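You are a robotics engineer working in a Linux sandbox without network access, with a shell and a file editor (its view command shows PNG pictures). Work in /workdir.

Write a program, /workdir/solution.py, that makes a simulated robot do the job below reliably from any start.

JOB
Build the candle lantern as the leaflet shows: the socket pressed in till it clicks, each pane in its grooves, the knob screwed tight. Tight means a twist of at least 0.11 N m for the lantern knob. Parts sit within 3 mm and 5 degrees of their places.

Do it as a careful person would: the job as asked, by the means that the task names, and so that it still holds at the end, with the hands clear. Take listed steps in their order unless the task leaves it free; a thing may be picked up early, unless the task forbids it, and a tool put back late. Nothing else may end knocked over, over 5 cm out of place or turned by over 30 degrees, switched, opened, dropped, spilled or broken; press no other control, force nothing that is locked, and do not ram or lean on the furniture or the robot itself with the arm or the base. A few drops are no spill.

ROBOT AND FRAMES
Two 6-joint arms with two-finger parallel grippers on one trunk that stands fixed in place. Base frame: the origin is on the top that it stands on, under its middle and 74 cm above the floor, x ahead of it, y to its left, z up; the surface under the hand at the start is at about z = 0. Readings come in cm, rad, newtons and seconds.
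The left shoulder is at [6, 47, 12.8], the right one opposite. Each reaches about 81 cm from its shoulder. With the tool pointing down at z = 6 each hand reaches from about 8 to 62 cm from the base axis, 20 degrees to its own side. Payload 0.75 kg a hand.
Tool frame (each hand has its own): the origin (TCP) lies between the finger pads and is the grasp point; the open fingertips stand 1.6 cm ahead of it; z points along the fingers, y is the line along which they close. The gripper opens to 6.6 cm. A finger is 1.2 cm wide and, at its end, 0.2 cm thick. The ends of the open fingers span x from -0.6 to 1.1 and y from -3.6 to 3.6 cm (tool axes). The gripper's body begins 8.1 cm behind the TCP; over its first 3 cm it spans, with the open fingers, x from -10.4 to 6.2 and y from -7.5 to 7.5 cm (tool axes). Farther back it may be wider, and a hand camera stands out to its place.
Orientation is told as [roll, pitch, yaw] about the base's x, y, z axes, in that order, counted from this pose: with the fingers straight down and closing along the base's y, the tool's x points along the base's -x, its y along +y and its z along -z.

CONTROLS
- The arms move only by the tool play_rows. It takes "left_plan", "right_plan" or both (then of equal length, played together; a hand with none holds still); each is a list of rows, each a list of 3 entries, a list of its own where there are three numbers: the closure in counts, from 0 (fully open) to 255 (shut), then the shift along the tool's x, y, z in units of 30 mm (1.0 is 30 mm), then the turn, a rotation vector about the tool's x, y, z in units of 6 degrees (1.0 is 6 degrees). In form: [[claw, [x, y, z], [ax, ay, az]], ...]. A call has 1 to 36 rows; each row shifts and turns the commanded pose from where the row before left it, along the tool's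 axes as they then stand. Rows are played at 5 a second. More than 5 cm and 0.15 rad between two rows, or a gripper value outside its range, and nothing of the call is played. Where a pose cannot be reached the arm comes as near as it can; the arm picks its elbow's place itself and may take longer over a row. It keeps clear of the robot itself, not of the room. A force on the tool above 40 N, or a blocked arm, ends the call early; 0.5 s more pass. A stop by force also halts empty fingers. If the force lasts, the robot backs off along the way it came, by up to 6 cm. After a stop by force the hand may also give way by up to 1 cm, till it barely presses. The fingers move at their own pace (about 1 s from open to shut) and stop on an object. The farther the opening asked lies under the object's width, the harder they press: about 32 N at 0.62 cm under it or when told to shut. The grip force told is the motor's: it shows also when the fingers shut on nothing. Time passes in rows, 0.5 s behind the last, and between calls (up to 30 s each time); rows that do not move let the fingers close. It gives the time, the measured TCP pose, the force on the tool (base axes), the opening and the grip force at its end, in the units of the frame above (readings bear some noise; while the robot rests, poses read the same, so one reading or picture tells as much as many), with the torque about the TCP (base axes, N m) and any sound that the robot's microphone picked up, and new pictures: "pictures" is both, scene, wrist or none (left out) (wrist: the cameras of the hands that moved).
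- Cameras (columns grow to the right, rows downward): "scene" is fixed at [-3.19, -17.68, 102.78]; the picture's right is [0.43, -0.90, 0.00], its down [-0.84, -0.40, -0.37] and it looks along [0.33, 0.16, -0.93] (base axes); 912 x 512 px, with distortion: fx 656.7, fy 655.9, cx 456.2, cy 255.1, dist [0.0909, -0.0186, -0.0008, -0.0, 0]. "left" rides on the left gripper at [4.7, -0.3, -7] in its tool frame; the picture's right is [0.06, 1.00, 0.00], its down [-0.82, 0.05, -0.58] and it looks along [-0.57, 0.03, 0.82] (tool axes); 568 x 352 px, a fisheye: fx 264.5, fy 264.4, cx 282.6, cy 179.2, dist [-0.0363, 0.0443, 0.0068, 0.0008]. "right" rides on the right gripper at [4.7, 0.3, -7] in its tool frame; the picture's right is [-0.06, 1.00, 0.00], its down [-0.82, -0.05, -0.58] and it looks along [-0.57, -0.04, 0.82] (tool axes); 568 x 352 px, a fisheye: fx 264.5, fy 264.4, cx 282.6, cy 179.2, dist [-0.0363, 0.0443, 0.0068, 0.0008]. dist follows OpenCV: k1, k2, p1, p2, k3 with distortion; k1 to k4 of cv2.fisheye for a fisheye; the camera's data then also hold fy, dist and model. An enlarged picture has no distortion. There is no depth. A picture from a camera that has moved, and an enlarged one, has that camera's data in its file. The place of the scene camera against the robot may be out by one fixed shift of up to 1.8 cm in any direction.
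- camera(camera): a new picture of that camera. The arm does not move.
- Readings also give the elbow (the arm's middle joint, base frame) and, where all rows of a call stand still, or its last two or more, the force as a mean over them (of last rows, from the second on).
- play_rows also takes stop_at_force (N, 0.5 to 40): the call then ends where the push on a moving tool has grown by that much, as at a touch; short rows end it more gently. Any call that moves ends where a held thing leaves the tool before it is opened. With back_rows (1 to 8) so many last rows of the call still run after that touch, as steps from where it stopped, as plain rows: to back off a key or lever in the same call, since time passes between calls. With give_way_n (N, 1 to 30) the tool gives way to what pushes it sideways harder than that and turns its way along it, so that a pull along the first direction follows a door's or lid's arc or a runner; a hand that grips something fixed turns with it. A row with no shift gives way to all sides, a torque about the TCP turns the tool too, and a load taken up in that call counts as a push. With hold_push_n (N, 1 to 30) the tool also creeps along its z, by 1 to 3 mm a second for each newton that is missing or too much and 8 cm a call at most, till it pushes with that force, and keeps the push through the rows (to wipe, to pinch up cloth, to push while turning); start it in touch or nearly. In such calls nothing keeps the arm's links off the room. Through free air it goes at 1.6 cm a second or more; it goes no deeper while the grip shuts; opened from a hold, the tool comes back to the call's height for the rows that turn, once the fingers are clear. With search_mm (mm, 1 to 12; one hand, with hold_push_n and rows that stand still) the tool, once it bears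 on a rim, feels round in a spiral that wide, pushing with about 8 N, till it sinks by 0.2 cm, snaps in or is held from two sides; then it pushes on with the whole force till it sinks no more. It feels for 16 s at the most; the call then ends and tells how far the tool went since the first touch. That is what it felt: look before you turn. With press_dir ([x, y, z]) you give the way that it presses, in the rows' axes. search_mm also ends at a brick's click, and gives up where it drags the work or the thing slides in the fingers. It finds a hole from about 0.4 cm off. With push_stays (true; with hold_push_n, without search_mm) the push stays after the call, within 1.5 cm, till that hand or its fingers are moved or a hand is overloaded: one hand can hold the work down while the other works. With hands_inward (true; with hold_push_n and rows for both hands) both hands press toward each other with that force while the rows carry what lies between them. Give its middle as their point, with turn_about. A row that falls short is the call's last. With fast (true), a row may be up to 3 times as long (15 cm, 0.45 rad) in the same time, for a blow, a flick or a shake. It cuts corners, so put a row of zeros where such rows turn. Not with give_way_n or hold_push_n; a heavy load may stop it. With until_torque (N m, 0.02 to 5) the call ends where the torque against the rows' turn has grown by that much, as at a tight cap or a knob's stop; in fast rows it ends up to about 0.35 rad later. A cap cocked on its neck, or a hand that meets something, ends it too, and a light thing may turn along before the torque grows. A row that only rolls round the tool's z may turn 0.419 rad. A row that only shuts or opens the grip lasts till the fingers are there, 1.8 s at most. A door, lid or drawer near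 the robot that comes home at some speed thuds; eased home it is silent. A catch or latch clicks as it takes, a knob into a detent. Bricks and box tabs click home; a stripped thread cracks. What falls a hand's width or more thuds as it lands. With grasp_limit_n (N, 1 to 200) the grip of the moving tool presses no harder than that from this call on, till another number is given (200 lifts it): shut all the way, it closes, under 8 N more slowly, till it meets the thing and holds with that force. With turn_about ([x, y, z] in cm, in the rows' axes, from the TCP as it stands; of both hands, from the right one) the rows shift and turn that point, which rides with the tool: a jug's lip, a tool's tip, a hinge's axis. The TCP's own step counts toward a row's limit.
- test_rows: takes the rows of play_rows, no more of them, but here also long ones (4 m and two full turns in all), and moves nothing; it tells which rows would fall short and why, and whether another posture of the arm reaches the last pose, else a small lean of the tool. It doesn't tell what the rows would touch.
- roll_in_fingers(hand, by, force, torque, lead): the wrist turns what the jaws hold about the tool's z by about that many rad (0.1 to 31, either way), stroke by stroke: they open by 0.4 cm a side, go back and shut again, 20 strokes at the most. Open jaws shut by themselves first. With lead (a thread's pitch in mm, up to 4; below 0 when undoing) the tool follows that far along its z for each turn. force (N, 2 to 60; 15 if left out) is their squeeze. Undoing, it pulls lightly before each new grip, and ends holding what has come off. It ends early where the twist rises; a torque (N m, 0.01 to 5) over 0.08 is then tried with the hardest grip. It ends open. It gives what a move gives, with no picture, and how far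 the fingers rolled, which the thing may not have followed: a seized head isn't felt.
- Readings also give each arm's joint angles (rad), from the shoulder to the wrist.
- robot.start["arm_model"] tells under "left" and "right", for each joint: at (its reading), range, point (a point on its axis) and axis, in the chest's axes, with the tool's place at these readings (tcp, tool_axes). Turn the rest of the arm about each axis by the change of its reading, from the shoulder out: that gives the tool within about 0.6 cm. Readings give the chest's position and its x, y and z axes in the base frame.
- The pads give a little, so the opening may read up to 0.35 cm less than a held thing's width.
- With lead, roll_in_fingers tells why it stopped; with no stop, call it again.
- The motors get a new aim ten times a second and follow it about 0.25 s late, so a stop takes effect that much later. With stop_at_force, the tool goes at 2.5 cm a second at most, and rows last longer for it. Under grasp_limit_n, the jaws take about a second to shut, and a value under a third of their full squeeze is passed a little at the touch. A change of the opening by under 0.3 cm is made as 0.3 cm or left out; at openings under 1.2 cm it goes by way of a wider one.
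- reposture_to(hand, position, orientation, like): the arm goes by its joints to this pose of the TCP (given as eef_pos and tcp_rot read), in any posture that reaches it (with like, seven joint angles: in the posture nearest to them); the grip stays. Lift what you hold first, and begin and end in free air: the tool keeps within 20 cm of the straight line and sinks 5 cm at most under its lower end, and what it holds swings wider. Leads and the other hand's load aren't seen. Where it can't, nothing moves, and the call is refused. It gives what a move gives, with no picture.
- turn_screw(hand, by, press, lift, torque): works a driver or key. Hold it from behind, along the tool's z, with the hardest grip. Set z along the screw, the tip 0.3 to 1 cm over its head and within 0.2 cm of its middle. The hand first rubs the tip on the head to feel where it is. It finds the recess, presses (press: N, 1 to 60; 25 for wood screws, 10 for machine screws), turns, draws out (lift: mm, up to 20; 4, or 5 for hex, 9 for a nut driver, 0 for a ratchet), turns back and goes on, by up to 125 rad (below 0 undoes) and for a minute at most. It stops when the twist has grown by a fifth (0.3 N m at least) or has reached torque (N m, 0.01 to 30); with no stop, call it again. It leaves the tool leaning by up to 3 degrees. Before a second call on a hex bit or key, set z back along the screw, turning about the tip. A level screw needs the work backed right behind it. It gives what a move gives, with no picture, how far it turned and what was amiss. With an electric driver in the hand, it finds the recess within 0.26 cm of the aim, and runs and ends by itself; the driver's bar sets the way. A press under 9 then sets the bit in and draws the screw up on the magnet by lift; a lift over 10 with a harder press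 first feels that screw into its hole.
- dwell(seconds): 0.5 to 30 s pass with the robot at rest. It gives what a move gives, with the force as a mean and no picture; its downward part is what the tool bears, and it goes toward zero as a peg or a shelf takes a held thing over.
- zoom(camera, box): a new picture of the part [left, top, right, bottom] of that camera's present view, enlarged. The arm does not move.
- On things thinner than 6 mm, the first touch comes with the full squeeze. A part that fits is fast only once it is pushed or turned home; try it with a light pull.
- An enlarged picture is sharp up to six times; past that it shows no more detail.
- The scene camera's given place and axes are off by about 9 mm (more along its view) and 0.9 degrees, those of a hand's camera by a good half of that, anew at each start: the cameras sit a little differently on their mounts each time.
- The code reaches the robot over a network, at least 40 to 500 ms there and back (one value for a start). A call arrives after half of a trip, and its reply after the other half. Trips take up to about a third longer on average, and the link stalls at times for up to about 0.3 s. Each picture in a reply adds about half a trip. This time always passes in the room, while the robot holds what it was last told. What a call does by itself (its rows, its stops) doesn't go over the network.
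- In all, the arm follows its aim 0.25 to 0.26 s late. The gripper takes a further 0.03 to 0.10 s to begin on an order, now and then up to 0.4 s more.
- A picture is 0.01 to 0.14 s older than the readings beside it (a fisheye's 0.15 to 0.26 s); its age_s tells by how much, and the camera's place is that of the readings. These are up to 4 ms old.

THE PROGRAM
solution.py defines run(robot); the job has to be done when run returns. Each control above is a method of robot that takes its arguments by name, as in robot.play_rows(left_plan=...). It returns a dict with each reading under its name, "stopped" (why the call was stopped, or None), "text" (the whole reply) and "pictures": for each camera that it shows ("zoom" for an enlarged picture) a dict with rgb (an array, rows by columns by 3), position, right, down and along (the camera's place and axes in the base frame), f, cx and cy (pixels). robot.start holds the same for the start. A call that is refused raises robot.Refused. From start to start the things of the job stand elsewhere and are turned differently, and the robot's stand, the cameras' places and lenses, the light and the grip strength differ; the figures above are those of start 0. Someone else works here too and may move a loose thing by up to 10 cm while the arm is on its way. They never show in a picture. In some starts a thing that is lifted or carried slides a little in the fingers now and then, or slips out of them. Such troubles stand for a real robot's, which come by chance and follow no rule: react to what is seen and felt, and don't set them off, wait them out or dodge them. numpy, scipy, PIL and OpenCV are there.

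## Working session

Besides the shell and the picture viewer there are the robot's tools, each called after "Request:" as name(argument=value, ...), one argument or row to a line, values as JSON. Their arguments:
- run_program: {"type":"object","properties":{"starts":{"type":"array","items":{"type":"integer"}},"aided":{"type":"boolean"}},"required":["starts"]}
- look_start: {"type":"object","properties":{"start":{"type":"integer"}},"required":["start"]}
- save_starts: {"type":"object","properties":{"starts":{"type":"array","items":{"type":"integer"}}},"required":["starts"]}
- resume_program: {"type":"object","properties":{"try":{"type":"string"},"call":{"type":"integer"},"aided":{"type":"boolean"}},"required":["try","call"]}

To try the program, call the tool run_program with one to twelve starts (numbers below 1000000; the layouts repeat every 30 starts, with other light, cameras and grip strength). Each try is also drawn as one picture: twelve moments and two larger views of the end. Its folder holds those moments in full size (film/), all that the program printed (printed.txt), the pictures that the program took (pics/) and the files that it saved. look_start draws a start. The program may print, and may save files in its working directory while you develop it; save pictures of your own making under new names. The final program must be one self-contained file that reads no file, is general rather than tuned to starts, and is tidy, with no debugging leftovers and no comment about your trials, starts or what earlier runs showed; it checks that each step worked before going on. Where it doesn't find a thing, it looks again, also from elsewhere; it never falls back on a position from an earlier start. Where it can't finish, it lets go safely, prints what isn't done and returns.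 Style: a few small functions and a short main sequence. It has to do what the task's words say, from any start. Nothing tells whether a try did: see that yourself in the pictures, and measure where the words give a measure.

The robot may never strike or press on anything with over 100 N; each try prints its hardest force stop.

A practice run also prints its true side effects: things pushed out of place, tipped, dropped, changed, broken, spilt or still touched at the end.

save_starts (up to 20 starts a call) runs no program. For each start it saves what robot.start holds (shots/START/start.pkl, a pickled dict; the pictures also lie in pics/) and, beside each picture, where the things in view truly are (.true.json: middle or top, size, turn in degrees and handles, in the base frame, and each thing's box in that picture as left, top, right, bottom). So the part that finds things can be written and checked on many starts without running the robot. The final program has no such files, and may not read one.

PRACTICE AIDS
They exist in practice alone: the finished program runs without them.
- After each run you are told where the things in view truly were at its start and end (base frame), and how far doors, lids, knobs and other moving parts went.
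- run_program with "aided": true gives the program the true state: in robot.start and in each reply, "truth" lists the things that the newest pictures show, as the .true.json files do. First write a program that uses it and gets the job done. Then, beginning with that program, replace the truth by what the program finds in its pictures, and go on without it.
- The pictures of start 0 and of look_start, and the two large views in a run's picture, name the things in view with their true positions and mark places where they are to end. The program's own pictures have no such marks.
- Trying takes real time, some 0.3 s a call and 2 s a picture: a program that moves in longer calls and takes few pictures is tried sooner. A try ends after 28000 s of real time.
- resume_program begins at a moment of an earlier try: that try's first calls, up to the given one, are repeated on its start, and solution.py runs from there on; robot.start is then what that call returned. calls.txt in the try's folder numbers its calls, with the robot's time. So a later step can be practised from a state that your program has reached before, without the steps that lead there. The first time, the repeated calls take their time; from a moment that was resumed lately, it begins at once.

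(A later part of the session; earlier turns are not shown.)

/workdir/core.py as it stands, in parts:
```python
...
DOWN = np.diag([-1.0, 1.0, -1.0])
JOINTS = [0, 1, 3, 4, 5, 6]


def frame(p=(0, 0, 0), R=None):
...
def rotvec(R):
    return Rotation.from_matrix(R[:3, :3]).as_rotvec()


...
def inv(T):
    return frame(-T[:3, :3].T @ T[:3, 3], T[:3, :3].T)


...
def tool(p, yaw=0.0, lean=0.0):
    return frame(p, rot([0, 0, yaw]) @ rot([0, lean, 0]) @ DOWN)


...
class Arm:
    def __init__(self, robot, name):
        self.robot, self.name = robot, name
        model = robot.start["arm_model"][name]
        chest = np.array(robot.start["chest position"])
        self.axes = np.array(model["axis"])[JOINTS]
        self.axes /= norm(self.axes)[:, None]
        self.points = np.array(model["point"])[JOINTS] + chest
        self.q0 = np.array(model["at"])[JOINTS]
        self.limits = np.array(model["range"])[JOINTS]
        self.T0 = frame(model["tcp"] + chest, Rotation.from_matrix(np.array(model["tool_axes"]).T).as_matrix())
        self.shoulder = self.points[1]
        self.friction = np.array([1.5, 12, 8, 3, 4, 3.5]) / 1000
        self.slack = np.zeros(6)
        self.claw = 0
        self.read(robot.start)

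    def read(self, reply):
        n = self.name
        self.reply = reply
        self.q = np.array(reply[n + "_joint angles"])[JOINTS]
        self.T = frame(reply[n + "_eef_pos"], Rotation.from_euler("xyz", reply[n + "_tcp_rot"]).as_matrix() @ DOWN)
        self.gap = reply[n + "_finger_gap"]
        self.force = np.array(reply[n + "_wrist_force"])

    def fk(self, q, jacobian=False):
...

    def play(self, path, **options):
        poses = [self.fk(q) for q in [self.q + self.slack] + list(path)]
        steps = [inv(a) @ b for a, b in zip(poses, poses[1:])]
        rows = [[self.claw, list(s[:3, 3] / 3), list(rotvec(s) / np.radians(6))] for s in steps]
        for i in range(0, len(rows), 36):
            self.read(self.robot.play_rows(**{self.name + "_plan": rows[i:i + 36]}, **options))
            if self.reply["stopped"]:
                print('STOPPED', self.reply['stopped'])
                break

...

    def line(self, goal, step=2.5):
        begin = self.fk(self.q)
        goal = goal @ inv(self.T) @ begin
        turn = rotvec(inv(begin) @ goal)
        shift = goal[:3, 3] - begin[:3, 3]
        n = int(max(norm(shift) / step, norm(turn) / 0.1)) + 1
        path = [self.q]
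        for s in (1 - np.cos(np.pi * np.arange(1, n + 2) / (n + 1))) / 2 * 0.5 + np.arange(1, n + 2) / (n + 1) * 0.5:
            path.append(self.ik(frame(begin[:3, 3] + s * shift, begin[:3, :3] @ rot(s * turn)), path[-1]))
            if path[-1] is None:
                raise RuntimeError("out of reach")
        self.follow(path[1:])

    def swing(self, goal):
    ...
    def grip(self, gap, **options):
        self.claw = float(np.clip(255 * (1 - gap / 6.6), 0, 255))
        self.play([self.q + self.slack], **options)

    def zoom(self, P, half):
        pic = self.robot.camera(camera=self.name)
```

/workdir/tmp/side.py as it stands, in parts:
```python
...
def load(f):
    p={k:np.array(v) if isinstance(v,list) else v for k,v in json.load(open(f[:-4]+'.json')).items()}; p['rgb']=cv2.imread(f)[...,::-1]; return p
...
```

Request:
run_program(
  starts=[11],
)

```text
start 11: the program ran to its end; ended at 159 s after 102 calls; force stops 0; side effects: none; picture: runs/011_start11/film.png
truly, at the start (base frame, cm): lantern base middle [20.0, 0.3, 1.1], turned -169.0 degrees; votive candle middle [10.4, 25.6, 2.9], turned -3.0 degrees; grooved post middle [20.5, 38.9, 5.5], turned 90.0 degrees; amber pane middle [33.5, 38.8, 4.4], turned 0.0 degrees; grooved post middle [20.5, 34.3, 5.5], turned 90.0 degrees; amber pane middle [33.5, 34.4, 4.4], turned 0.0 degrees; grooved post middle [20.5, 29.7, 5.5], turned 90.0 degrees; amber pane middle [33.5, 29.8, 4.4], turned 0.0 degrees; grooved post middle [20.5, 25.1, 5.5], turned 90.0 degrees; amber pane middle [33.5, 25.0, 4.4], turned 0.0 degrees; crown frame middle [25.9, -20.0, 0.9], turned -4.0 degrees; lantern roof middle [6.5, -30.4, 3.4], turned 165.0 degrees; copper cowl middle [32.5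, -36.3, 0.8], turned -6.0 degrees; candle socket middle [27.1, 13.0, 1.3], turned -44.0 degrees; lantern knob middle [38.2, -15.8, 1.2], turned -109.0 degrees; lantern leaflet middle [55.0, -7.3, 13.3], turned -82.0 degrees
truly, at the end (base frame, cm): lantern base middle [20.0, 0.3, 1.1], turned -169.0 degrees; votive candle middle [10.4, 25.6, 2.9], turned -3.0 degrees; grooved post middle [20.5, 38.9, 5.5], turned 90.0 degrees; amber pane middle [33.5, 38.8, 4.4], turned 0.0 degrees; grooved post middle [20.5, 34.3, 5.5], turned 90.0 degrees; amber pane middle [33.5, 34.4, 4.4], turned 0.0 degrees; grooved post middle [20.5, 29.7, 5.5], turned 90.0 degrees; amber pane middle [33.5, 29.8, 4.4], turned 0.0 degrees; grooved post middle [20.5, 25.1, 5.5], turned 90.0 degrees; amber pane middle [33.5, 25.0, 4.4], turned 0.0 degrees; crown frame middle [25.9, -20.0, 0.9], turned -4.0 degrees; lantern roof middle [6.5, -30.4, 3.4], turned 165.0 degrees; copper cowl middle [32.5, -36.3, 0.8], turned -6.0 degrees; candle socket middle [27.1, 13.0, 1.3], turned -44.0 degrees; lantern knob middle [38.2, -15.8, 1.2], turned -109.0 degrees; lantern leaflet middle [55.0, -7.3, 13.3], turned -82.0 degrees
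slow
[ 2.  -1.4] [ 1.9 -0.9] [ 1.9 -1.2] [1.3 1.2] [1.3 0. ] [-0.3 -0.8] [-1.  -0.2] | [ 0.1 -0.3 -1.6] [ 0.1 -0.8 -3.6] [-0.1  0.3 -6.9]
[-0.4 -0. ] [-0.5 -0.2] [-0.5 -0.2] [-0.5 -0.9] [-0.9  0.6] [-0.5  0.3] [-0.1  0.2] | [ 0.2 -0.6 -2. ] [ 0.2 -0.7 -4.1] [ 0.1 -1.  -6.2]
[-0.9 -0.1] [-1.3  1.1] [-1.3  0.7] [-0.5 -1.5] [0.2 0.4] [-0.1  0.1] [ 0.7 -1. ] | [-0.1  0.  -2.5] [-0.2  0.  -5.1] [-0.1 -0.1 -7.4]
fast
[ 0.4 -1.9] [ 0.3 -1.9] [ 0.4 -2.2] [-0.2  0.2] [ 0.  -0.6] [ 0.1 -0.9] [-0.2  0.2] | [ 0.2 -0.7 -1.7] [-0.1 -0.4 -4.1] [ 0.3 -0.8 -6.5]
[ 0.6 -0.3] [ 0.8 -1.3] [ 0.8 -1.3] [-0.1  1.5] [0.1 0.6] [0.1 0.1] [ 0.4 -0.7] | [-0.2 -0.1 -2. ] [-0.3  0.1 -4.5] [ 0.   0.4 -6.7]
[-3.1 -1. ] [-3.1 -1.5] [-3.  -1.3] [-1.4  0.7] [-1.2 -0.3] [-0.9  0.4] [-0.6 -0.6] | [ 0.1 -0.1 -1.8] [ 0.1 -0.3 -4.9] [-0.1 -0.1 -7.9]
short
[-0.2  1.8] [-0.5  2.8] [-0.7  3.4] [ 0.2 -0.7] [ 0.1 -0.5] [ 0.2 -0.2] [-0.3  0.5] | [ 0.4 -1.1 -1.3] [ 0.3 -0.7 -3.4] [ 0.2 -0.3 -6.4]
[-0.1 -0.1] [ 0.2 -1.1] [ 0.3 -1.5] [-0.2  0.5] [-0.2  0.5] [-0.2  0.1] [-0.2  0.1] | [ 0.2 -0.5 -1.8] [ 0.3 -0.4 -4.8] [-0.1 -0.1 -7.2]
[ 1.2 -1.1] [ 1.4 -1. ] [ 1.8 -1.4] [1.1 0.7] [1.1 0.2] [0.7 1. ] [0.7 0.7] | [ 0.6 -0.9 -1.2] [-0.5 -1.1 -3.6] [-0.6 -1.  -5.5]
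```

```bash
cd /workdir
python3 - <<'E'
import cv2,numpy as np
a=[cv2.convertScaleAbs(cv2.imread('runs/009_start11/pics/%s_zoom.png'%n),alpha=2.5) for n in('082','091')]
cv2.imwrite('tmp/a.png',np.hstack(a))
E
cat runs/009_start11/pics/091_zoom.json; grep -n "" runs/009_start11/calls.txt | tail -18 | head -8
```

```text
{"position": [10.77, 14.05, 22.83], "right": [0.482, 0.8761, 0.0065], "down": [0.7169, -0.3986, 0.5719], "along": [0.5037, -0.2711, -0.8203], "f": 456.2, "cx": 280.0, "cy": 419.4, "age_s": 0.193}62:62 82.4 s play_rows
63:63 83.5 s play_rows
64:64 83.6 s zoom
65:65 87.8 s play_rows
66:66 89.4 s play_rows
67:67 89.4 s zoom
68:68 89.5 s zoom
69:69 90.5 s play_rows
```

View /workdir/tmp/a.png

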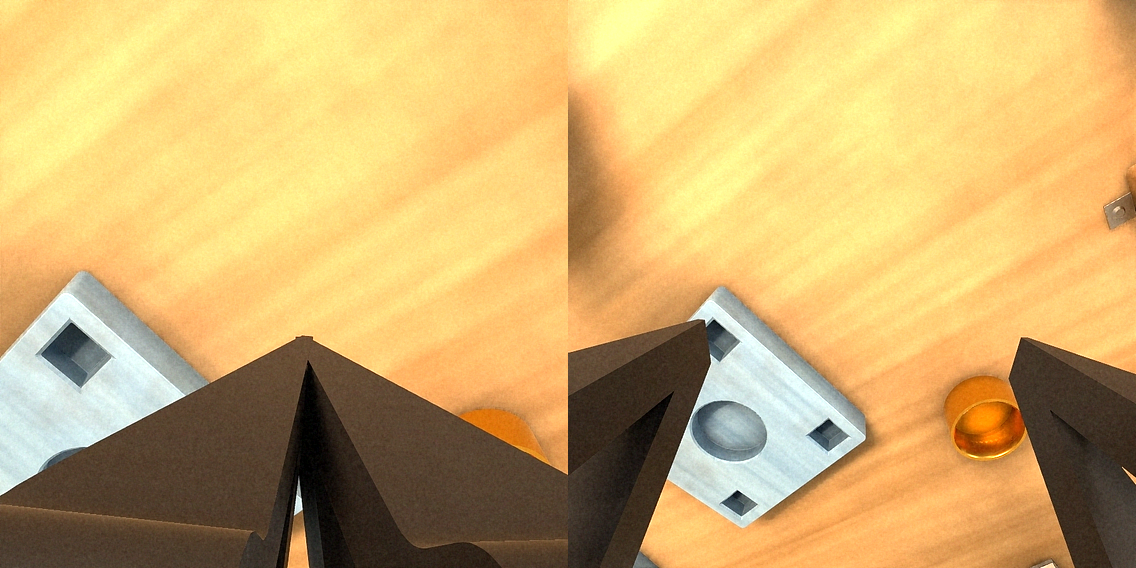

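```bash
cd /workdir; python3 - <<'E'
import cv2,numpy as np,pickle,json
names=['candle socket','lantern knob','copper cowl','votive candle','lantern roof','amber pane','crown frame']
rows=[]
for n in names:
    row=[]
    for s in range(30):
        st=pickle.load(open(f'shots/{s}/start.pkl','rb')); best=None
        for c in ('left','right'):
            for t in json.load(open(f'shots/{s}/pics/000_{c}.true.json'))['things']:
                b=t['box']; u,v=(b[0]+b[2])//2,(b[1]+b[3])//2
                if t['name']==n and 60<u<508 and 25<v<(135 if abs(u-284)>70 else 300): best=(c,u,v,max(b[2]-b[0],b[3]-b[1]))
        if best:
            c,u,v,w=best; im=cv2.getRectSubPix(st['pictures'][c]['rgb'],(int(w*1.4),)*2,(float(u),float(v))); im=cv2.resize(im,(100,100),interpolation=cv2.INTER_CUBIC); cv2.putText(im,str(s),(2,12),0,.4,(255,255,0)); row.append(im)
    row=(row+[np.zeros((100,100,3),np.uint8)]*16)[:16]; rows.append(np.hstack(row))
cv2.imwrite('tmp/a.png',np.vstack(rows)[...,::-1])
for s in range(30):
    st=pickle.load(open(f'shots/{s}/start.pkl','rb')); o=[]
    for c in('left','right'):
        im=st['pictures'][c]['rgb']; o+= [np.median(im[10:120,150:420].reshape(-1,3),0).astype(int), np.median(im[270:300,20:50].reshape(-1,3),0).astype(int), round(st['pictures'][c]['f'])]
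    print(s,*o)
E
```

```text
Traceback (most recent call last):
  File "<stdin>", line 10, in <module>
KeyError: 'box'
```

View /workdir/tmp/a.png

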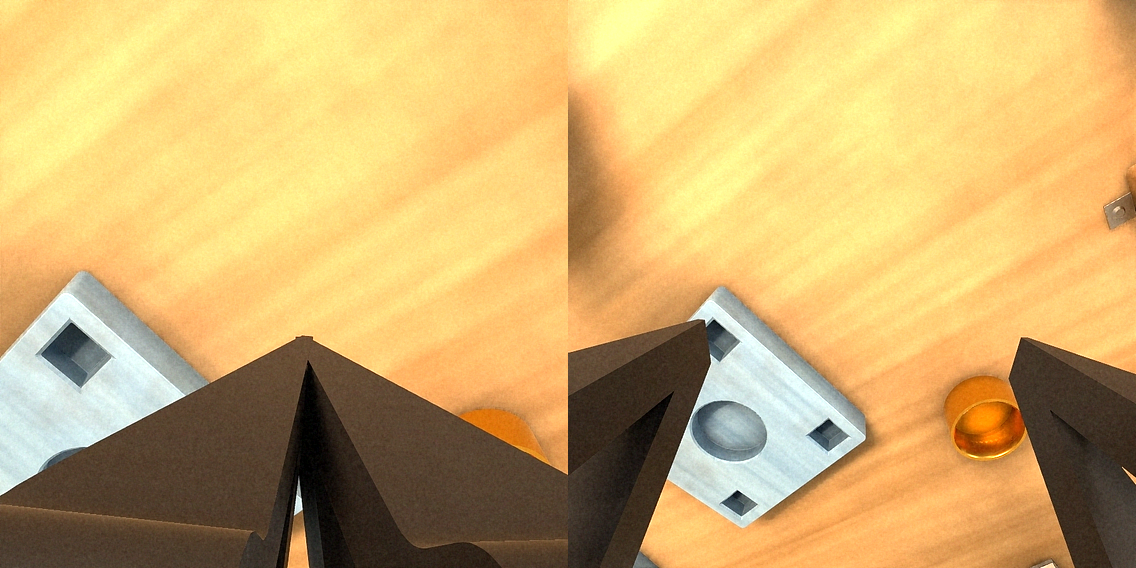

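```bash
cd /workdir; python3 - <<'E'
s=open('core.py').read()
a=s.index("    def play(self"); b=s.index("    def line(self")
s=s[:a]+'''    def play(self, commands, **options):
        poses = [self.fk(q) for q in [self.aim] + commands]
        steps = [inv(a) @ b for a, b in zip(poses, poses[1:])]
        rows = [[self.claw, list(s[:3, 3] / 3), list(rotvec(s) / np.radians(6))] for s in steps]
        self.aim = commands[-1]
        for i in range(0, len(rows), 36):
            self.read(self.robot.play_rows(**{self.name + "_plan": rows[i:i + 36]}, **options))
            if self.reply["stopped"]:
                print('STOPPED', self.reply['stopped'])
                self.aim = self.q
                break

    def follow(self, path, trust=1.0, **options):
        commands = []
        for a, b in zip([self.q] + path, path):
            self.way = np.where(abs(b - a) > 1e-4, np.sign(b - a), self.way)
            commands.append(b + self.way * FRICTION)
        self.play(commands + commands[-1:], **options)
        if not self.reply["stopped"]:
            self.aim = self.aim + trust * (self.q - path[-1])

'''+s[b:]
s=s.replace("        self.friction = np.array([1.5, 12, 8, 3, 4, 3.5]) / 1000\n        self.slack = np.zeros(6)\n","").replace("        self.read(robot.start)\n","        self.read(robot.start)\n        self.aim, self.way = self.q, np.zeros(6)\n")
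s=s.replace("JOINTS = [0, 1, 3, 4, 5, 6]\n","JOINTS = [0, 1, 3, 4, 5, 6]\nFRICTION = np.array([1.5, 12, 8, 3, 4, 3.5]) / 1000\n").replace("self.play([self.q + self.slack], **options)","self.play([self.aim], **options)")
s=s[:s.index("    def zoom(")]+'''    def around(self, bearing, radius, z, lean=0.0):
        return tool(np.r_[self.shoulder[:2] + radius * np.array([np.cos(bearing), np.sin(bearing)]), z], bearing, lean)
'''
open('core.py','w').write(s)
E
cat > solution.py <<'E'
import sys; sys.path.insert(0,'/workdir')
from core import *
import pickle
def run(robot):
    L,R=Arm(robot,'left'),Arm(robot,'right'); out=[]
    for A,bs in((R,(88,62,36,10,-20)),(L,(-100,-75,-50,-25))):
        for b in bs:
            A.swing(A.around(np.radians(b),30,35,np.radians(22)))
            pic=robot.camera(camera=A.name)['pictures'][A.name]
            out.append((A.name,b,A.q,A.T,pic))
        z=robot.zoom(camera=A.name,box=[284-125,30,284+125,280])['pictures']['zoom']; out.append((A.name,'zoom',A.q,A.T,z))
    pickle.dump(out,open('scan.pkl','wb'))
E
```

```text
(no output)
```

Request:
run_program(
  starts=[1,2,3,4,5,7],
  aided=true,
)

```text
start 1: the program crashed; ended at 0 s after 0 calls; force stops 0; side effects: none; picture: runs/012_start1/film.png
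truly, at the start (base frame, cm): lantern base middle [48.2, -49.8, 1.1], turned -88.0 degrees; votive candle middle [39.0, -6.4, 2.9], turned 11.0 degrees; grooved post middle [25.5, 18.9, 5.5], turned 90.0 degrees; amber pane middle [38.5, 18.8, 4.4], turned 0.0 degrees; grooved post middle [25.5, 14.3, 5.5], turned 90.0 degrees; amber pane middle [38.5, 14.4, 4.4], turned 0.0 degrees; grooved post middle [25.5, 9.7, 5.5], turned 90.0 degrees; amber pane middle [38.5, 9.8, 4.4], turned 0.0 degrees; grooved post middle [25.5, 5.1, 5.5], turned 90.0 degrees; amber pane middle [38.5, 5.0, 4.4], turned 0.0 degrees; crown frame middle [32.9, -21.3, 0.9], turned -152.0 degrees; lantern roof middle [21.4, -59.9, 3.4], turned 9.0 degrees; copper cowl middle [19.5, -24.2, 0.8], turned -115.0 degrees; candle socket middle [23.7, -6.0, 1.3], turned -11.0 degrees; lantern knob middle [16.4, -14.4, 1.2], turned 37.0 degrees; lantern leaflet middle [60.0, -15.7, 13.3], turned -86.0 degrees
truly, at the end (base frame, cm): lantern base middle [48.2, -49.8, 1.1], turned -88.0 degrees; votive candle middle [39.0, -6.4, 2.9], turned 11.0 degrees; grooved post middle [25.5, 18.9, 5.5], turned 90.0 degrees; amber pane middle [38.5, 18.8, 4.4], turned 0.0 degrees; grooved post middle [25.5, 14.3, 5.5], turned 90.0 degrees; amber pane middle [38.5, 14.4, 4.4], turned 0.0 degrees; grooved post middle [25.5, 9.7, 5.5], turned 90.0 degrees; amber pane middle [38.5, 9.8, 4.4], turned 0.0 degrees; grooved post middle [25.5, 5.1, 5.5], turned 90.0 degrees; amber pane middle [38.5, 5.0, 4.4], turned 0.0 degrees; crown frame middle [32.9, -21.3, 0.9], turned -152.0 degrees; lantern roof middle [21.4, -59.9, 3.4], turned 9.0 degrees; copper cowl middle [19.5, -24.2, 0.8], turned -115.0 degrees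; candle socket middle [23.7, -6.0, 1.3], turned -11.0 degrees; lantern knob middle [16.4, -14.4, 1.2], turned 37.0 degrees; lantern leaflet middle [60.0, -15.7, 13.3], turned -86.0 degrees
Traceback (most recent call last):
  File "solution.py", line 8, in run
    A.swing(A.around(np.radians(b),30,35,np.radians(22)))
    ~~~~~~~^^^^^^^^^^^^^^^^^^^^^^^^^^^^^^^^^^^^^^^^^^^^^^
  File "/workdir/core.py", line 141, in swing
    n = int(max(norm((b - a) * [max(a[1], b[1]), 1, 1]) / 3, norm(end - self.q) / 0.1)) + 2
                                                                  ~~~~^~~~~~~~
TypeError: unsupported operand type(s) for -: 'NoneType' and 'float'

start 2: the program crashed; ended at 0 s after 0 calls; force stops 0; side effects: none; picture: runs/012_start2/film.png
truly, at the start (base frame, cm): lantern base middle [13.4, -10.7, 1.1], turned -26.0 degrees; votive candle middle [14.3, 15.8, 2.9], turned 174.0 degrees; grooved post middle [20.5, 28.9, 5.5], turned 90.0 degrees; amber pane middle [33.5, 28.8, 4.4], turned 0.0 degrees; grooved post middle [20.5, 24.3, 5.5], turned 90.0 degrees; amber pane middle [33.5, 24.4, 4.4], turned 0.0 degrees; grooved post middle [20.5, 19.7, 5.5], turned 90.0 degrees; amber pane middle [33.5, 19.8, 4.4], turned 0.0 degrees; grooved post middle [20.5, 15.1, 5.5], turned 90.0 degrees; amber pane middle [33.5, 15.0, 4.4], turned 0.0 degrees; crown frame middle [26.3, -31.1, 0.9], turned 89.0 degrees; lantern roof middle [24.2, -52.2, 3.4], turned 75.0 degrees; copper cowl middle [30.0, 1.3, 0.8], turned -170.0 degrees; candle socket middle [21.2, 9.3, 1.3], turned 129.0 degrees; lantern knob middle [31.5, -11.3, 1.2], turned -145.0 degrees; lantern leaflet middle [50.9, -8.5, 13.3], turned -93.0 degrees
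truly, at the end (base frame, cm): lantern base middle [13.4, -10.7, 1.1], turned -26.0 degrees; votive candle middle [14.3, 15.8, 2.9], turned 174.0 degrees; grooved post middle [20.5, 28.9, 5.5], turned 90.0 degrees; amber pane middle [33.5, 28.8, 4.4], turned 0.0 degrees; grooved post middle [20.5, 24.3, 5.5], turned 90.0 degrees; amber pane middle [33.5, 24.4, 4.4], turned 0.0 degrees; grooved post middle [20.5, 19.7, 5.5], turned 90.0 degrees; amber pane middle [33.5, 19.8, 4.4], turned 0.0 degrees; grooved post middle [20.5, 15.1, 5.5], turned 90.0 degrees; amber pane middle [33.5, 15.0, 4.4], turned 0.0 degrees; crown frame middle [26.3, -31.1, 0.9], turned 89.0 degrees; lantern roof middle [24.2, -52.2, 3.4], turned 75.0 degrees; copper cowl middle [30.0, 1.3, 0.8], turned -170.0 degrees; candle socket middle [21.2, 9.3, 1.3], turned 129.0 degrees; lantern knob middle [31.5, -11.3, 1.2], turned -145.0 degrees; lantern leaflet middle [50.9, -8.5, 13.3], turned -93.0 degrees
Traceback (most recent call last):
  File "solution.py", line 8, in run
    A.swing(A.around(np.radians(b),30,35,np.radians(22)))
    ~~~~~~~^^^^^^^^^^^^^^^^^^^^^^^^^^^^^^^^^^^^^^^^^^^^^^
  File "/workdir/core.py", line 141, in swing
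    n = int(max(norm((b - a) * [max(a[1], b[1]), 1, 1]) / 3, norm(end - self.q) / 0.1)) + 2
                                                                  ~~~~^~~~~~~~
TypeError: unsupported operand type(s) for -: 'NoneType' and 'float'

start 3: the program crashed; ended at 0 s after 0 calls; force stops 0; side effects: none; picture: runs/012_start3/film.png
truly, at the start (base frame, cm): lantern base middle [30.7, -12.0, 1.1], turned 115.0 degrees; votive candle middle [33.2, 38.6, 2.9], turned -40.0 degrees; grooved post middle [20.5, 33.9, 5.5], turned 90.0 degrees; amber pane middle [33.5, 33.8, 4.4], turned 0.0 degrees; grooved post middle [20.5, 29.3, 5.5], turned 90.0 degrees; amber pane middle [33.5, 29.4, 4.4], turned 0.0 degrees; grooved post middle [20.5, 24.7, 5.5], turned 90.0 degrees; amber pane middle [33.5, 24.8, 4.4], turned 0.0 degrees; grooved post middle [20.5, 20.1, 5.5], turned 90.0 degrees; amber pane middle [33.5, 20.0, 4.4], turned 0.0 degrees; crown frame middle [11.5, -14.1, 0.9], turned -41.0 degrees; lantern roof middle [24.4, -38.7, 3.4], turned -85.0 degrees; copper cowl middle [33.5, -28.5, 0.8], turned 96.0 degrees; candle socket middle [24.0, 4.3, 1.3], turned -17.0 degrees; lantern knob middle [9.3, -32.8, 1.2], turned 13.0 degrees; lantern leaflet middle [55.3, -6.4, 13.3], turned -90.0 degrees
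truly, at the end (base frame, cm): lantern base middle [30.7, -12.0, 1.1], turned 115.0 degrees; votive candle middle [33.2, 38.6, 2.9], turned -40.0 degrees; grooved post middle [20.5, 33.9, 5.5], turned 90.0 degrees; amber pane middle [33.5, 33.8, 4.4], turned 0.0 degrees; grooved post middle [20.5, 29.3, 5.5], turned 90.0 degrees; amber pane middle [33.5, 29.4, 4.4], turned 0.0 degrees; grooved post middle [20.5, 24.7, 5.5], turned 90.0 degrees; amber pane middle [33.5, 24.8, 4.4], turned 0.0 degrees; grooved post middle [20.5, 20.1, 5.5], turned 90.0 degrees; amber pane middle [33.5, 20.0, 4.4], turned 0.0 degrees; crown frame middle [11.5, -14.1, 0.9], turned -41.0 degrees; lantern roof middle [24.4, -38.7, 3.4], turned -85.0 degrees; copper cowl middle [33.5, -28.5, 0.8], turned 96.0 degrees; candle socket middle [24.0, 4.3, 1.3], turned -17.0 degrees; lantern knob middle [9.3, -32.8, 1.2], turned 13.0 degrees; lantern leaflet middle [55.3, -6.4, 13.3], turned -90.0 degrees
Traceback (most recent call last):
  File "solution.py", line 8, in run
    A.swing(A.around(np.radians(b),30,35,np.radians(22)))
    ~~~~~~~^^^^^^^^^^^^^^^^^^^^^^^^^^^^^^^^^^^^^^^^^^^^^^
  File "/workdir/core.py", line 141, in swing
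    n = int(max(norm((b - a) * [max(a[1], b[1]), 1, 1]) / 3, norm(end - self.q) / 0.1)) + 2
                                                                  ~~~~^~~~~~~~
TypeError: unsupported operand type(s) for -: 'NoneType' and 'float'

start 4: the program crashed; ended at 0 s after 0 calls; force stops 0; side effects: none; picture: runs/012_start4/film.png
truly, at the start (base frame, cm): lantern base middle [22.2, -14.4, 1.1], turned 99.0 degrees; votive candle middle [34.4, -3.2, 2.9], turned 43.0 degrees; grooved post middle [20.5, 18.9, 5.5], turned 90.0 degrees; amber pane middle [33.5, 18.8, 4.4], turned 0.0 degrees; grooved post middle [20.5, 14.3, 5.5], turned 90.0 degrees; amber pane middle [33.5, 14.4, 4.4], turned 0.0 degrees; grooved post middle [20.5, 9.7, 5.5], turned 90.0 degrees; amber pane middle [33.5, 9.8, 4.4], turned 0.0 degrees; grooved post middle [20.5, 5.1, 5.5], turned 90.0 degrees; amber pane middle [33.5, 5.0, 4.4], turned 0.0 degrees; crown frame middle [-0.7, -27.3, 0.9], turned 57.0 degrees; lantern roof middle [27.7, -54.4, 3.4], turned -14.0 degrees; copper cowl middle [39.5, -21.3, 0.8], turned -54.0 degrees; candle socket middle [41.7, 8.0, 1.3], turned -90.0 degrees; lantern knob middle [34.2, -34.0, 1.2], turned 46.0 degrees; lantern leaflet middle [56.2, -18.8, 13.3], turned -85.0 degrees
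truly, at the end (base frame, cm): lantern base middle [22.2, -14.4, 1.1], turned 99.0 degrees; votive candle middle [34.4, -3.2, 2.9], turned 43.0 degrees; grooved post middle [20.5, 18.9, 5.5], turned 90.0 degrees; amber pane middle [33.5, 18.8, 4.4], turned 0.0 degrees; grooved post middle [20.5, 14.3, 5.5], turned 90.0 degrees; amber pane middle [33.5, 14.4, 4.4], turned 0.0 degrees; grooved post middle [20.5, 9.7, 5.5], turned 90.0 degrees; amber pane middle [33.5, 9.8, 4.4], turned 0.0 degrees; grooved post middle [20.5, 5.1, 5.5], turned 90.0 degrees; amber pane middle [33.5, 5.0, 4.4], turned 0.0 degrees; crown frame middle [-0.7, -27.3, 0.9], turned 57.0 degrees; lantern roof middle [27.7, -54.4, 3.4], turned -14.0 degrees; copper cowl middle [39.5, -21.3, 0.8], turned -54.0 degrees; candle socket middle [41.7, 8.0, 1.3], turned -90.0 degrees; lantern knob middle [34.2, -34.0, 1.2], turned 46.0 degrees; lantern leaflet middle [56.2, -18.8, 13.3], turned -85.0 degrees
Traceback (most recent call last):
  File "solution.py", line 8, in run
    A.swing(A.around(np.radians(b),30,35,np.radians(22)))
    ~~~~~~~^^^^^^^^^^^^^^^^^^^^^^^^^^^^^^^^^^^^^^^^^^^^^^
  File "/workdir/core.py", line 141, in swing
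    n = int(max(norm((b - a) * [max(a[1], b[1]), 1, 1]) / 3, norm(end - self.q) / 0.1)) + 2
                                                                  ~~~~^~~~~~~~
TypeError: unsupported operand type(s) for -: 'NoneType' and 'float'

start 5: the program crashed; ended at 0 s after 0 calls; force stops 0; side effects: none; picture: runs/012_start5/film.png
truly, at the start (base frame, cm): lantern base middle [18.6, -13.2, 1.1], turned -173.0 degrees; votive candle middle [27.8, 34.6, 2.9], turned 137.0 degrees; grooved post middle [25.5, 28.9, 5.5], turned 90.0 degrees; amber pane middle [38.5, 28.8, 4.4], turned 0.0 degrees; grooved post middle [25.5, 24.3, 5.5], turned 90.0 degrees; amber pane middle [38.5, 24.4, 4.4], turned 0.0 degrees; grooved post middle [25.5, 19.7, 5.5], turned 90.0 degrees; amber pane middle [38.5, 19.8, 4.4], turned 0.0 degrees; grooved post middle [25.5, 15.1, 5.5], turned 90.0 degrees; amber pane middle [38.5, 15.0, 4.4], turned 0.0 degrees; crown frame middle [33.8, -37.8, 0.9], turned 157.0 degrees; lantern roof middle [58.5, -35.0, 3.4], turned 93.0 degrees; copper cowl middle [37.0, -16.7, 0.8], turned 6.0 degrees; candle socket middle [41.2, -2.3, 1.3], turned -170.0 degrees; lantern knob middle [21.3, -26.8, 1.2], turned 92.0 degrees; lantern leaflet middle [57.5, 0.4, 13.3], turned -89.0 degrees
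truly, at the end (base frame, cm): lantern base middle [18.6, -13.2, 1.1], turned -173.0 degrees; votive candle middle [27.8, 34.6, 2.9], turned 137.0 degrees; grooved post middle [25.5, 28.9, 5.5], turned 90.0 degrees; amber pane middle [38.5, 28.8, 4.4], turned 0.0 degrees; grooved post middle [25.5, 24.3, 5.5], turned 90.0 degrees; amber pane middle [38.5, 24.4, 4.4], turned 0.0 degrees; grooved post middle [25.5, 19.7, 5.5], turned 90.0 degrees; amber pane middle [38.5, 19.8, 4.4], turned 0.0 degrees; grooved post middle [25.5, 15.1, 5.5], turned 90.0 degrees; amber pane middle [38.5, 15.0, 4.4], turned 0.0 degrees; crown frame middle [33.8, -37.8, 0.9], turned 157.0 degrees; lantern roof middle [58.5, -35.0, 3.4], turned 93.0 degrees; copper cowl middle [37.0, -16.7, 0.8], turned 6.0 degrees; candle socket middle [41.2, -2.3, 1.3], turned -170.0 degrees; lantern knob middle [21.3, -26.8, 1.2], turned 92.0 degrees; lantern leaflet middle [57.5, 0.4, 13.3], turned -89.0 degrees
Traceback (most recent call last):
  File "solution.py", line 8, in run
    A.swing(A.around(np.radians(b),30,35,np.radians(22)))
    ~~~~~~~^^^^^^^^^^^^^^^^^^^^^^^^^^^^^^^^^^^^^^^^^^^^^^
  File "/workdir/core.py", line 141, in swing
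    n = int(max(norm((b - a) * [max(a[1], b[1]), 1, 1]) / 3, norm(end - self.q) / 0.1)) + 2
                                                                  ~~~~^~~~~~~~
TypeError: unsupported operand type(s) for -: 'NoneType' and 'float'

start 7: the program crashed; ended at 0 s after 0 calls; force stops 0; side effects: none; picture: runs/012_start7/film.png
truly, at the start (base frame, cm): lantern base middle [15.8, -21.0, 1.1], turned -107.0 degrees; votive candle middle [29.6, -5.2, 2.9], turned 155.0 degrees; grooved post middle [25.5, 13.9, 5.5], turned 90.0 degrees; amber pane middle [38.5, 13.8, 4.4], turned 0.0 degrees; grooved post middle [25.5, 9.3, 5.5], turned 90.0 degrees; amber pane middle [38.5, 9.4, 4.4], turned 0.0 degrees; grooved post middle [25.5, 4.7, 5.5], turned 90.0 degrees; amber pane middle [38.5, 4.8, 4.4], turned 0.0 degrees; grooved post middle [25.5, 0.1, 5.5], turned 90.0 degrees; amber pane middle [38.5, 0.0, 4.4], turned 0.0 degrees; crown frame middle [22.5, -39.7, 0.9], turned 31.0 degrees; lantern roof middle [39.4, -53.7, 3.4], turned 19.0 degrees; copper cowl middle [31.9, -19.4, 0.8], turned 154.0 degrees; candle socket middle [14.6, 14.8, 1.3], turned 97.0 degrees; lantern knob middle [55.4, -52.0, 1.2], turned 21.0 degrees; lantern leaflet middle [61.0, -19.5, 13.3], turned -86.0 degrees
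truly, at the end (base frame, cm): lantern base middle [15.8, -21.0, 1.1], turned -107.0 degrees; votive candle middle [29.6, -5.2, 2.9], turned 155.0 degrees; grooved post middle [25.5, 13.9, 5.5], turned 90.0 degrees; amber pane middle [38.5, 13.8, 4.4], turned 0.0 degrees; grooved post middle [25.5, 9.3, 5.5], turned 90.0 degrees; amber pane middle [38.5, 9.4, 4.4], turned 0.0 degrees; grooved post middle [25.5, 4.7, 5.5], turned 90.0 degrees; amber pane middle [38.5, 4.8, 4.4], turned 0.0 degrees; grooved post middle [25.5, 0.1, 5.5], turned 90.0 degrees; amber pane middle [38.5, 0.0, 4.4], turned 0.0 degrees; crown frame middle [22.5, -39.7, 0.9], turned 31.0 degrees; lantern roof middle [39.4, -53.7, 3.4], turned 19.0 degrees; copper cowl middle [31.9, -19.4, 0.8], turned 154.0 degrees; candle socket middle [14.6, 14.8, 1.3], turned 97.0 degrees; lantern knob middle [55.4, -52.0, 1.2], turned 21.0 degrees; lantern leaflet middle [61.0, -19.5, 13.3], turned -86.0 degrees
Traceback (most recent call last):
  File "solution.py", line 8, in run
    A.swing(A.around(np.radians(b),30,35,np.radians(22)))
    ~~~~~~~^^^^^^^^^^^^^^^^^^^^^^^^^^^^^^^^^^^^^^^^^^^^^^
  File "/workdir/core.py", line 141, in swing
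    n = int(max(norm((b - a) * [max(a[1], b[1]), 1, 1]) / 3, norm(end - self.q) / 0.1)) + 2
                                                                  ~~~~^~~~~~~~
TypeError: unsupported operand type(s) for -: 'NoneType' and 'float'
```

```bash
cd /workdir && cat core.py && cat solution.py && ls . tmp runs
```

```text
import numpy as np
import cv2
from scipy.spatial.transform import Rotation

DOWN = np.diag([-1.0, 1.0, -1.0])
JOINTS = [0, 1, 3, 4, 5, 6]
FRICTION = np.array([1.5, 12, 8, 3, 4, 3.5]) / 1000


def frame(p=(0, 0, 0), R=None):
    T = np.eye(4)
    T[:3, 3] = p
    if R is not None:
        T[:3, :3] = R
    return T


def rot(v):
    return cv2.Rodrigues(np.array(v, float))[0]


def rotvec(R):
    return Rotation.from_matrix(R[:3, :3]).as_rotvec()


def spin(yaw, p=(0, 0, 0)):
    return frame(p, rot([0, 0, yaw]))


def apply(T, P):
    return np.asarray(P, float) @ T[:3, :3].T + T[:3, 3]


def inv(T):
    return frame(-T[:3, :3].T @ T[:3, 3], T[:3, :3].T)


def norm(v):
    return np.linalg.norm(v, axis=-1)


def wrap(a, period=2 * np.pi):
    return (a + period / 2) % period - period / 2


def tool(p, yaw=0.0, lean=0.0):
    return frame(p, rot([0, 0, yaw]) @ rot([0, lean, 0]) @ DOWN)


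def raised(T, dz):
    return frame((0, 0, dz)) @ T


class Arm:
    def __init__(self, robot, name):
        self.robot, self.name = robot, name
        model = robot.start["arm_model"][name]
        chest = np.array(robot.start["chest position"])
        self.axes = np.array(model["axis"])[JOINTS]
        self.axes /= norm(self.axes)[:, None]
        self.points = np.array(model["point"])[JOINTS] + chest
        self.q0 = np.array(model["at"])[JOINTS]
        self.limits = np.array(model["range"])[JOINTS]
        self.T0 = frame(model["tcp"] + chest, Rotation.from_matrix(np.array(model["tool_axes"]).T).as_matrix())
        self.shoulder = self.points[1]
        self.claw = 0
        self.read(robot.start)
        self.aim, self.way = self.q, np.zeros(6)

    def read(self, reply):
        n = self.name
        self.reply = reply
        self.q = np.array(reply[n + "_joint angles"])[JOINTS]
        self.T = frame(reply[n + "_eef_pos"], Rotation.from_euler("xyz", reply[n + "_tcp_rot"]).as_matrix() @ DOWN)
        self.gap = reply[n + "_finger_gap"]
        self.force = np.array(reply[n + "_wrist_force"])

    def fk(self, q, jacobian=False):
        T, axes, points = np.eye(4), [], []
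        for a, p, d in zip(self.axes, self.points, q - self.q0):
            axes.append(T[:3, :3] @ a)
            points.append(T[:3, :3] @ p + T[:3, 3])
            R = rot(a * d)
            T = T @ frame(p - R @ p, R)
        T = T @ self.T0
        return (T, np.c_[np.cross(axes, T[:3, 3] - np.array(points)), axes].T) if jacobian else T

    def ik(self, goal, q=None):
        if q is None:
            out = goal[:2, 3] - self.shoulder[:2]
            bearing = np.arctan2(out[1], out[0])
            yaw = np.arctan2(-goal[0, 1], goal[1, 1])
            q = np.array([bearing * self.axes[0, 2], 0, 1.4, 0, 1.7, wrap(yaw - bearing) * np.sign(self.axes[5, 2])])
        for _ in range(25):
            T, J = self.fk(q, True)
            error = np.r_[goal[:3, 3] - T[:3, 3], rotvec(goal @ inv(T))]
            if norm(error[:3]) < 0.003 and norm(error[3:]) < 1e-4:
                return q if np.all((q > self.limits[:, 0] + 0.03) & (q < self.limits[:, 1] - 0.03)) else None
            step = np.linalg.lstsq(J, error, rcond=None)[0]
            q = q + step / max(1, abs(step).max() / 0.4)
        return None

    def play(self, commands, **options):
        poses = [self.fk(q) for q in [self.aim] + commands]
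        steps = [inv(a) @ b for a, b in zip(poses, poses[1:])]
        rows = [[self.claw, list(s[:3, 3] / 3), list(rotvec(s) / np.radians(6))] for s in steps]
        self.aim = commands[-1]
        for i in range(0, len(rows), 36):
            self.read(self.robot.play_rows(**{self.name + "_plan": rows[i:i + 36]}, **options))
            if self.reply["stopped"]:
                print('STOPPED', self.reply['stopped'])
                self.aim = self.q
                break

    def follow(self, path, trust=1.0, **options):
        commands = []
        for a, b in zip([self.q] + path, path):
            self.way = np.where(abs(b - a) > 1e-4, np.sign(b - a), self.way)
            commands.append(b + self.way * FRICTION)
        self.play(commands + commands[-1:], **options)
        if not self.reply["stopped"]:
            self.aim = self.aim + trust * (self.q - path[-1])

    def line(self, goal, step=2.5):
        begin = self.fk(self.q)
        goal = goal @ inv(self.T) @ begin
        turn = rotvec(inv(begin) @ goal)
        shift = goal[:3, 3] - begin[:3, 3]
        n = int(max(norm(shift) / step, norm(turn) / 0.1)) + 1
        path = [self.q]
        for s in (1 - np.cos(np.pi * np.arange(1, n + 2) / (n + 1))) / 2 * 0.5 + np.arange(1, n + 2) / (n + 1) * 0.5:
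            path.append(self.ik(frame(begin[:3, 3] + s * shift, begin[:3, :3] @ rot(s * turn)), path[-1]))
            if path[-1] is None:
                raise RuntimeError("out of reach")
        self.follow(path[1:])

    def swing(self, goal):
        end = self.ik(goal)
        a, b = self.T[:3, 3] - self.shoulder, goal[:3, 3] - self.shoulder
        a, b = (np.array([np.arctan2(v[1], v[0]), norm(v[:2]), v[2]]) for v in (a, b))
        n = int(max(norm((b - a) * [max(a[1], b[1]), 1, 1]) / 3, norm(end - self.q) / 0.1)) + 2
        path = []
        for s in (1 - np.cos(np.pi * np.arange(1, n + 1) / n)) / 2 * 0.5 + np.arange(1, n + 1) / n * 0.5:
            q, (bearing, radius, z) = self.q + s * (end - self.q), a + s * (b - a)
            there = self.ik(frame(self.shoulder + [radius * np.cos(bearing), radius * np.sin(bearing), z], self.fk(q)[:3, :3]), q)
            path.append(q if there is None else there)
        self.follow(path)

    def grip(self, gap, **options):
        self.claw = float(np.clip(255 * (1 - gap / 6.6), 0, 255))
        self.play([self.aim], **options)

    def around(self, bearing, radius, z, lean=0.0):
        return tool(np.r_[self.shoulder[:2] + radius * np.array([np.cos(bearing), np.sin(bearing)]), z], bearing, lean)
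import sys; sys.path.insert(0,'/workdir')
from core import *
import pickle
def run(robot):
    L,R=Arm(robot,'left'),Arm(robot,'right'); out=[]
    for A,bs in((R,(88,62,36,10,-20)),(L,(-100,-75,-50,-25))):
        for b in bs:
            A.swing(A.around(np.radians(b),30,35,np.radians(22)))
            pic=robot.camera(camera=A.name)['pictures'][A.name]
            out.append((A.name,b,A.q,A.T,pic))
        z=robot.zoom(camera=A.name,box=[284-125,30,284+125,280])['pictures']['zoom']; out.append((A.name,'zoom',A.q,A.T,z))
    pickle.dump(out,open('scan.pkl','wb'))
.:
__pycache__
core.py
dev.py
pics
runs
shots
solution.py
start0
tmp

runs:
002_start1
004_start1
005_start1
006_start1
007_start0
008_start0
009_start11
010_start11
011_start11
012_start1
012_start2
012_start3
012_start4
012_start5
012_start7

tmp:
a.png
an1.py
an2.py
an3.py
b.png
cal0.pkl
fit0.py
g.py
lay.py
lay2.py
m0.png
m1.png
m2.png
m3.png
m4.png
mont.py
rect01.png
rect02.png
rect07.png
rect10.png
rect15.png
rect20.png
side.py
```

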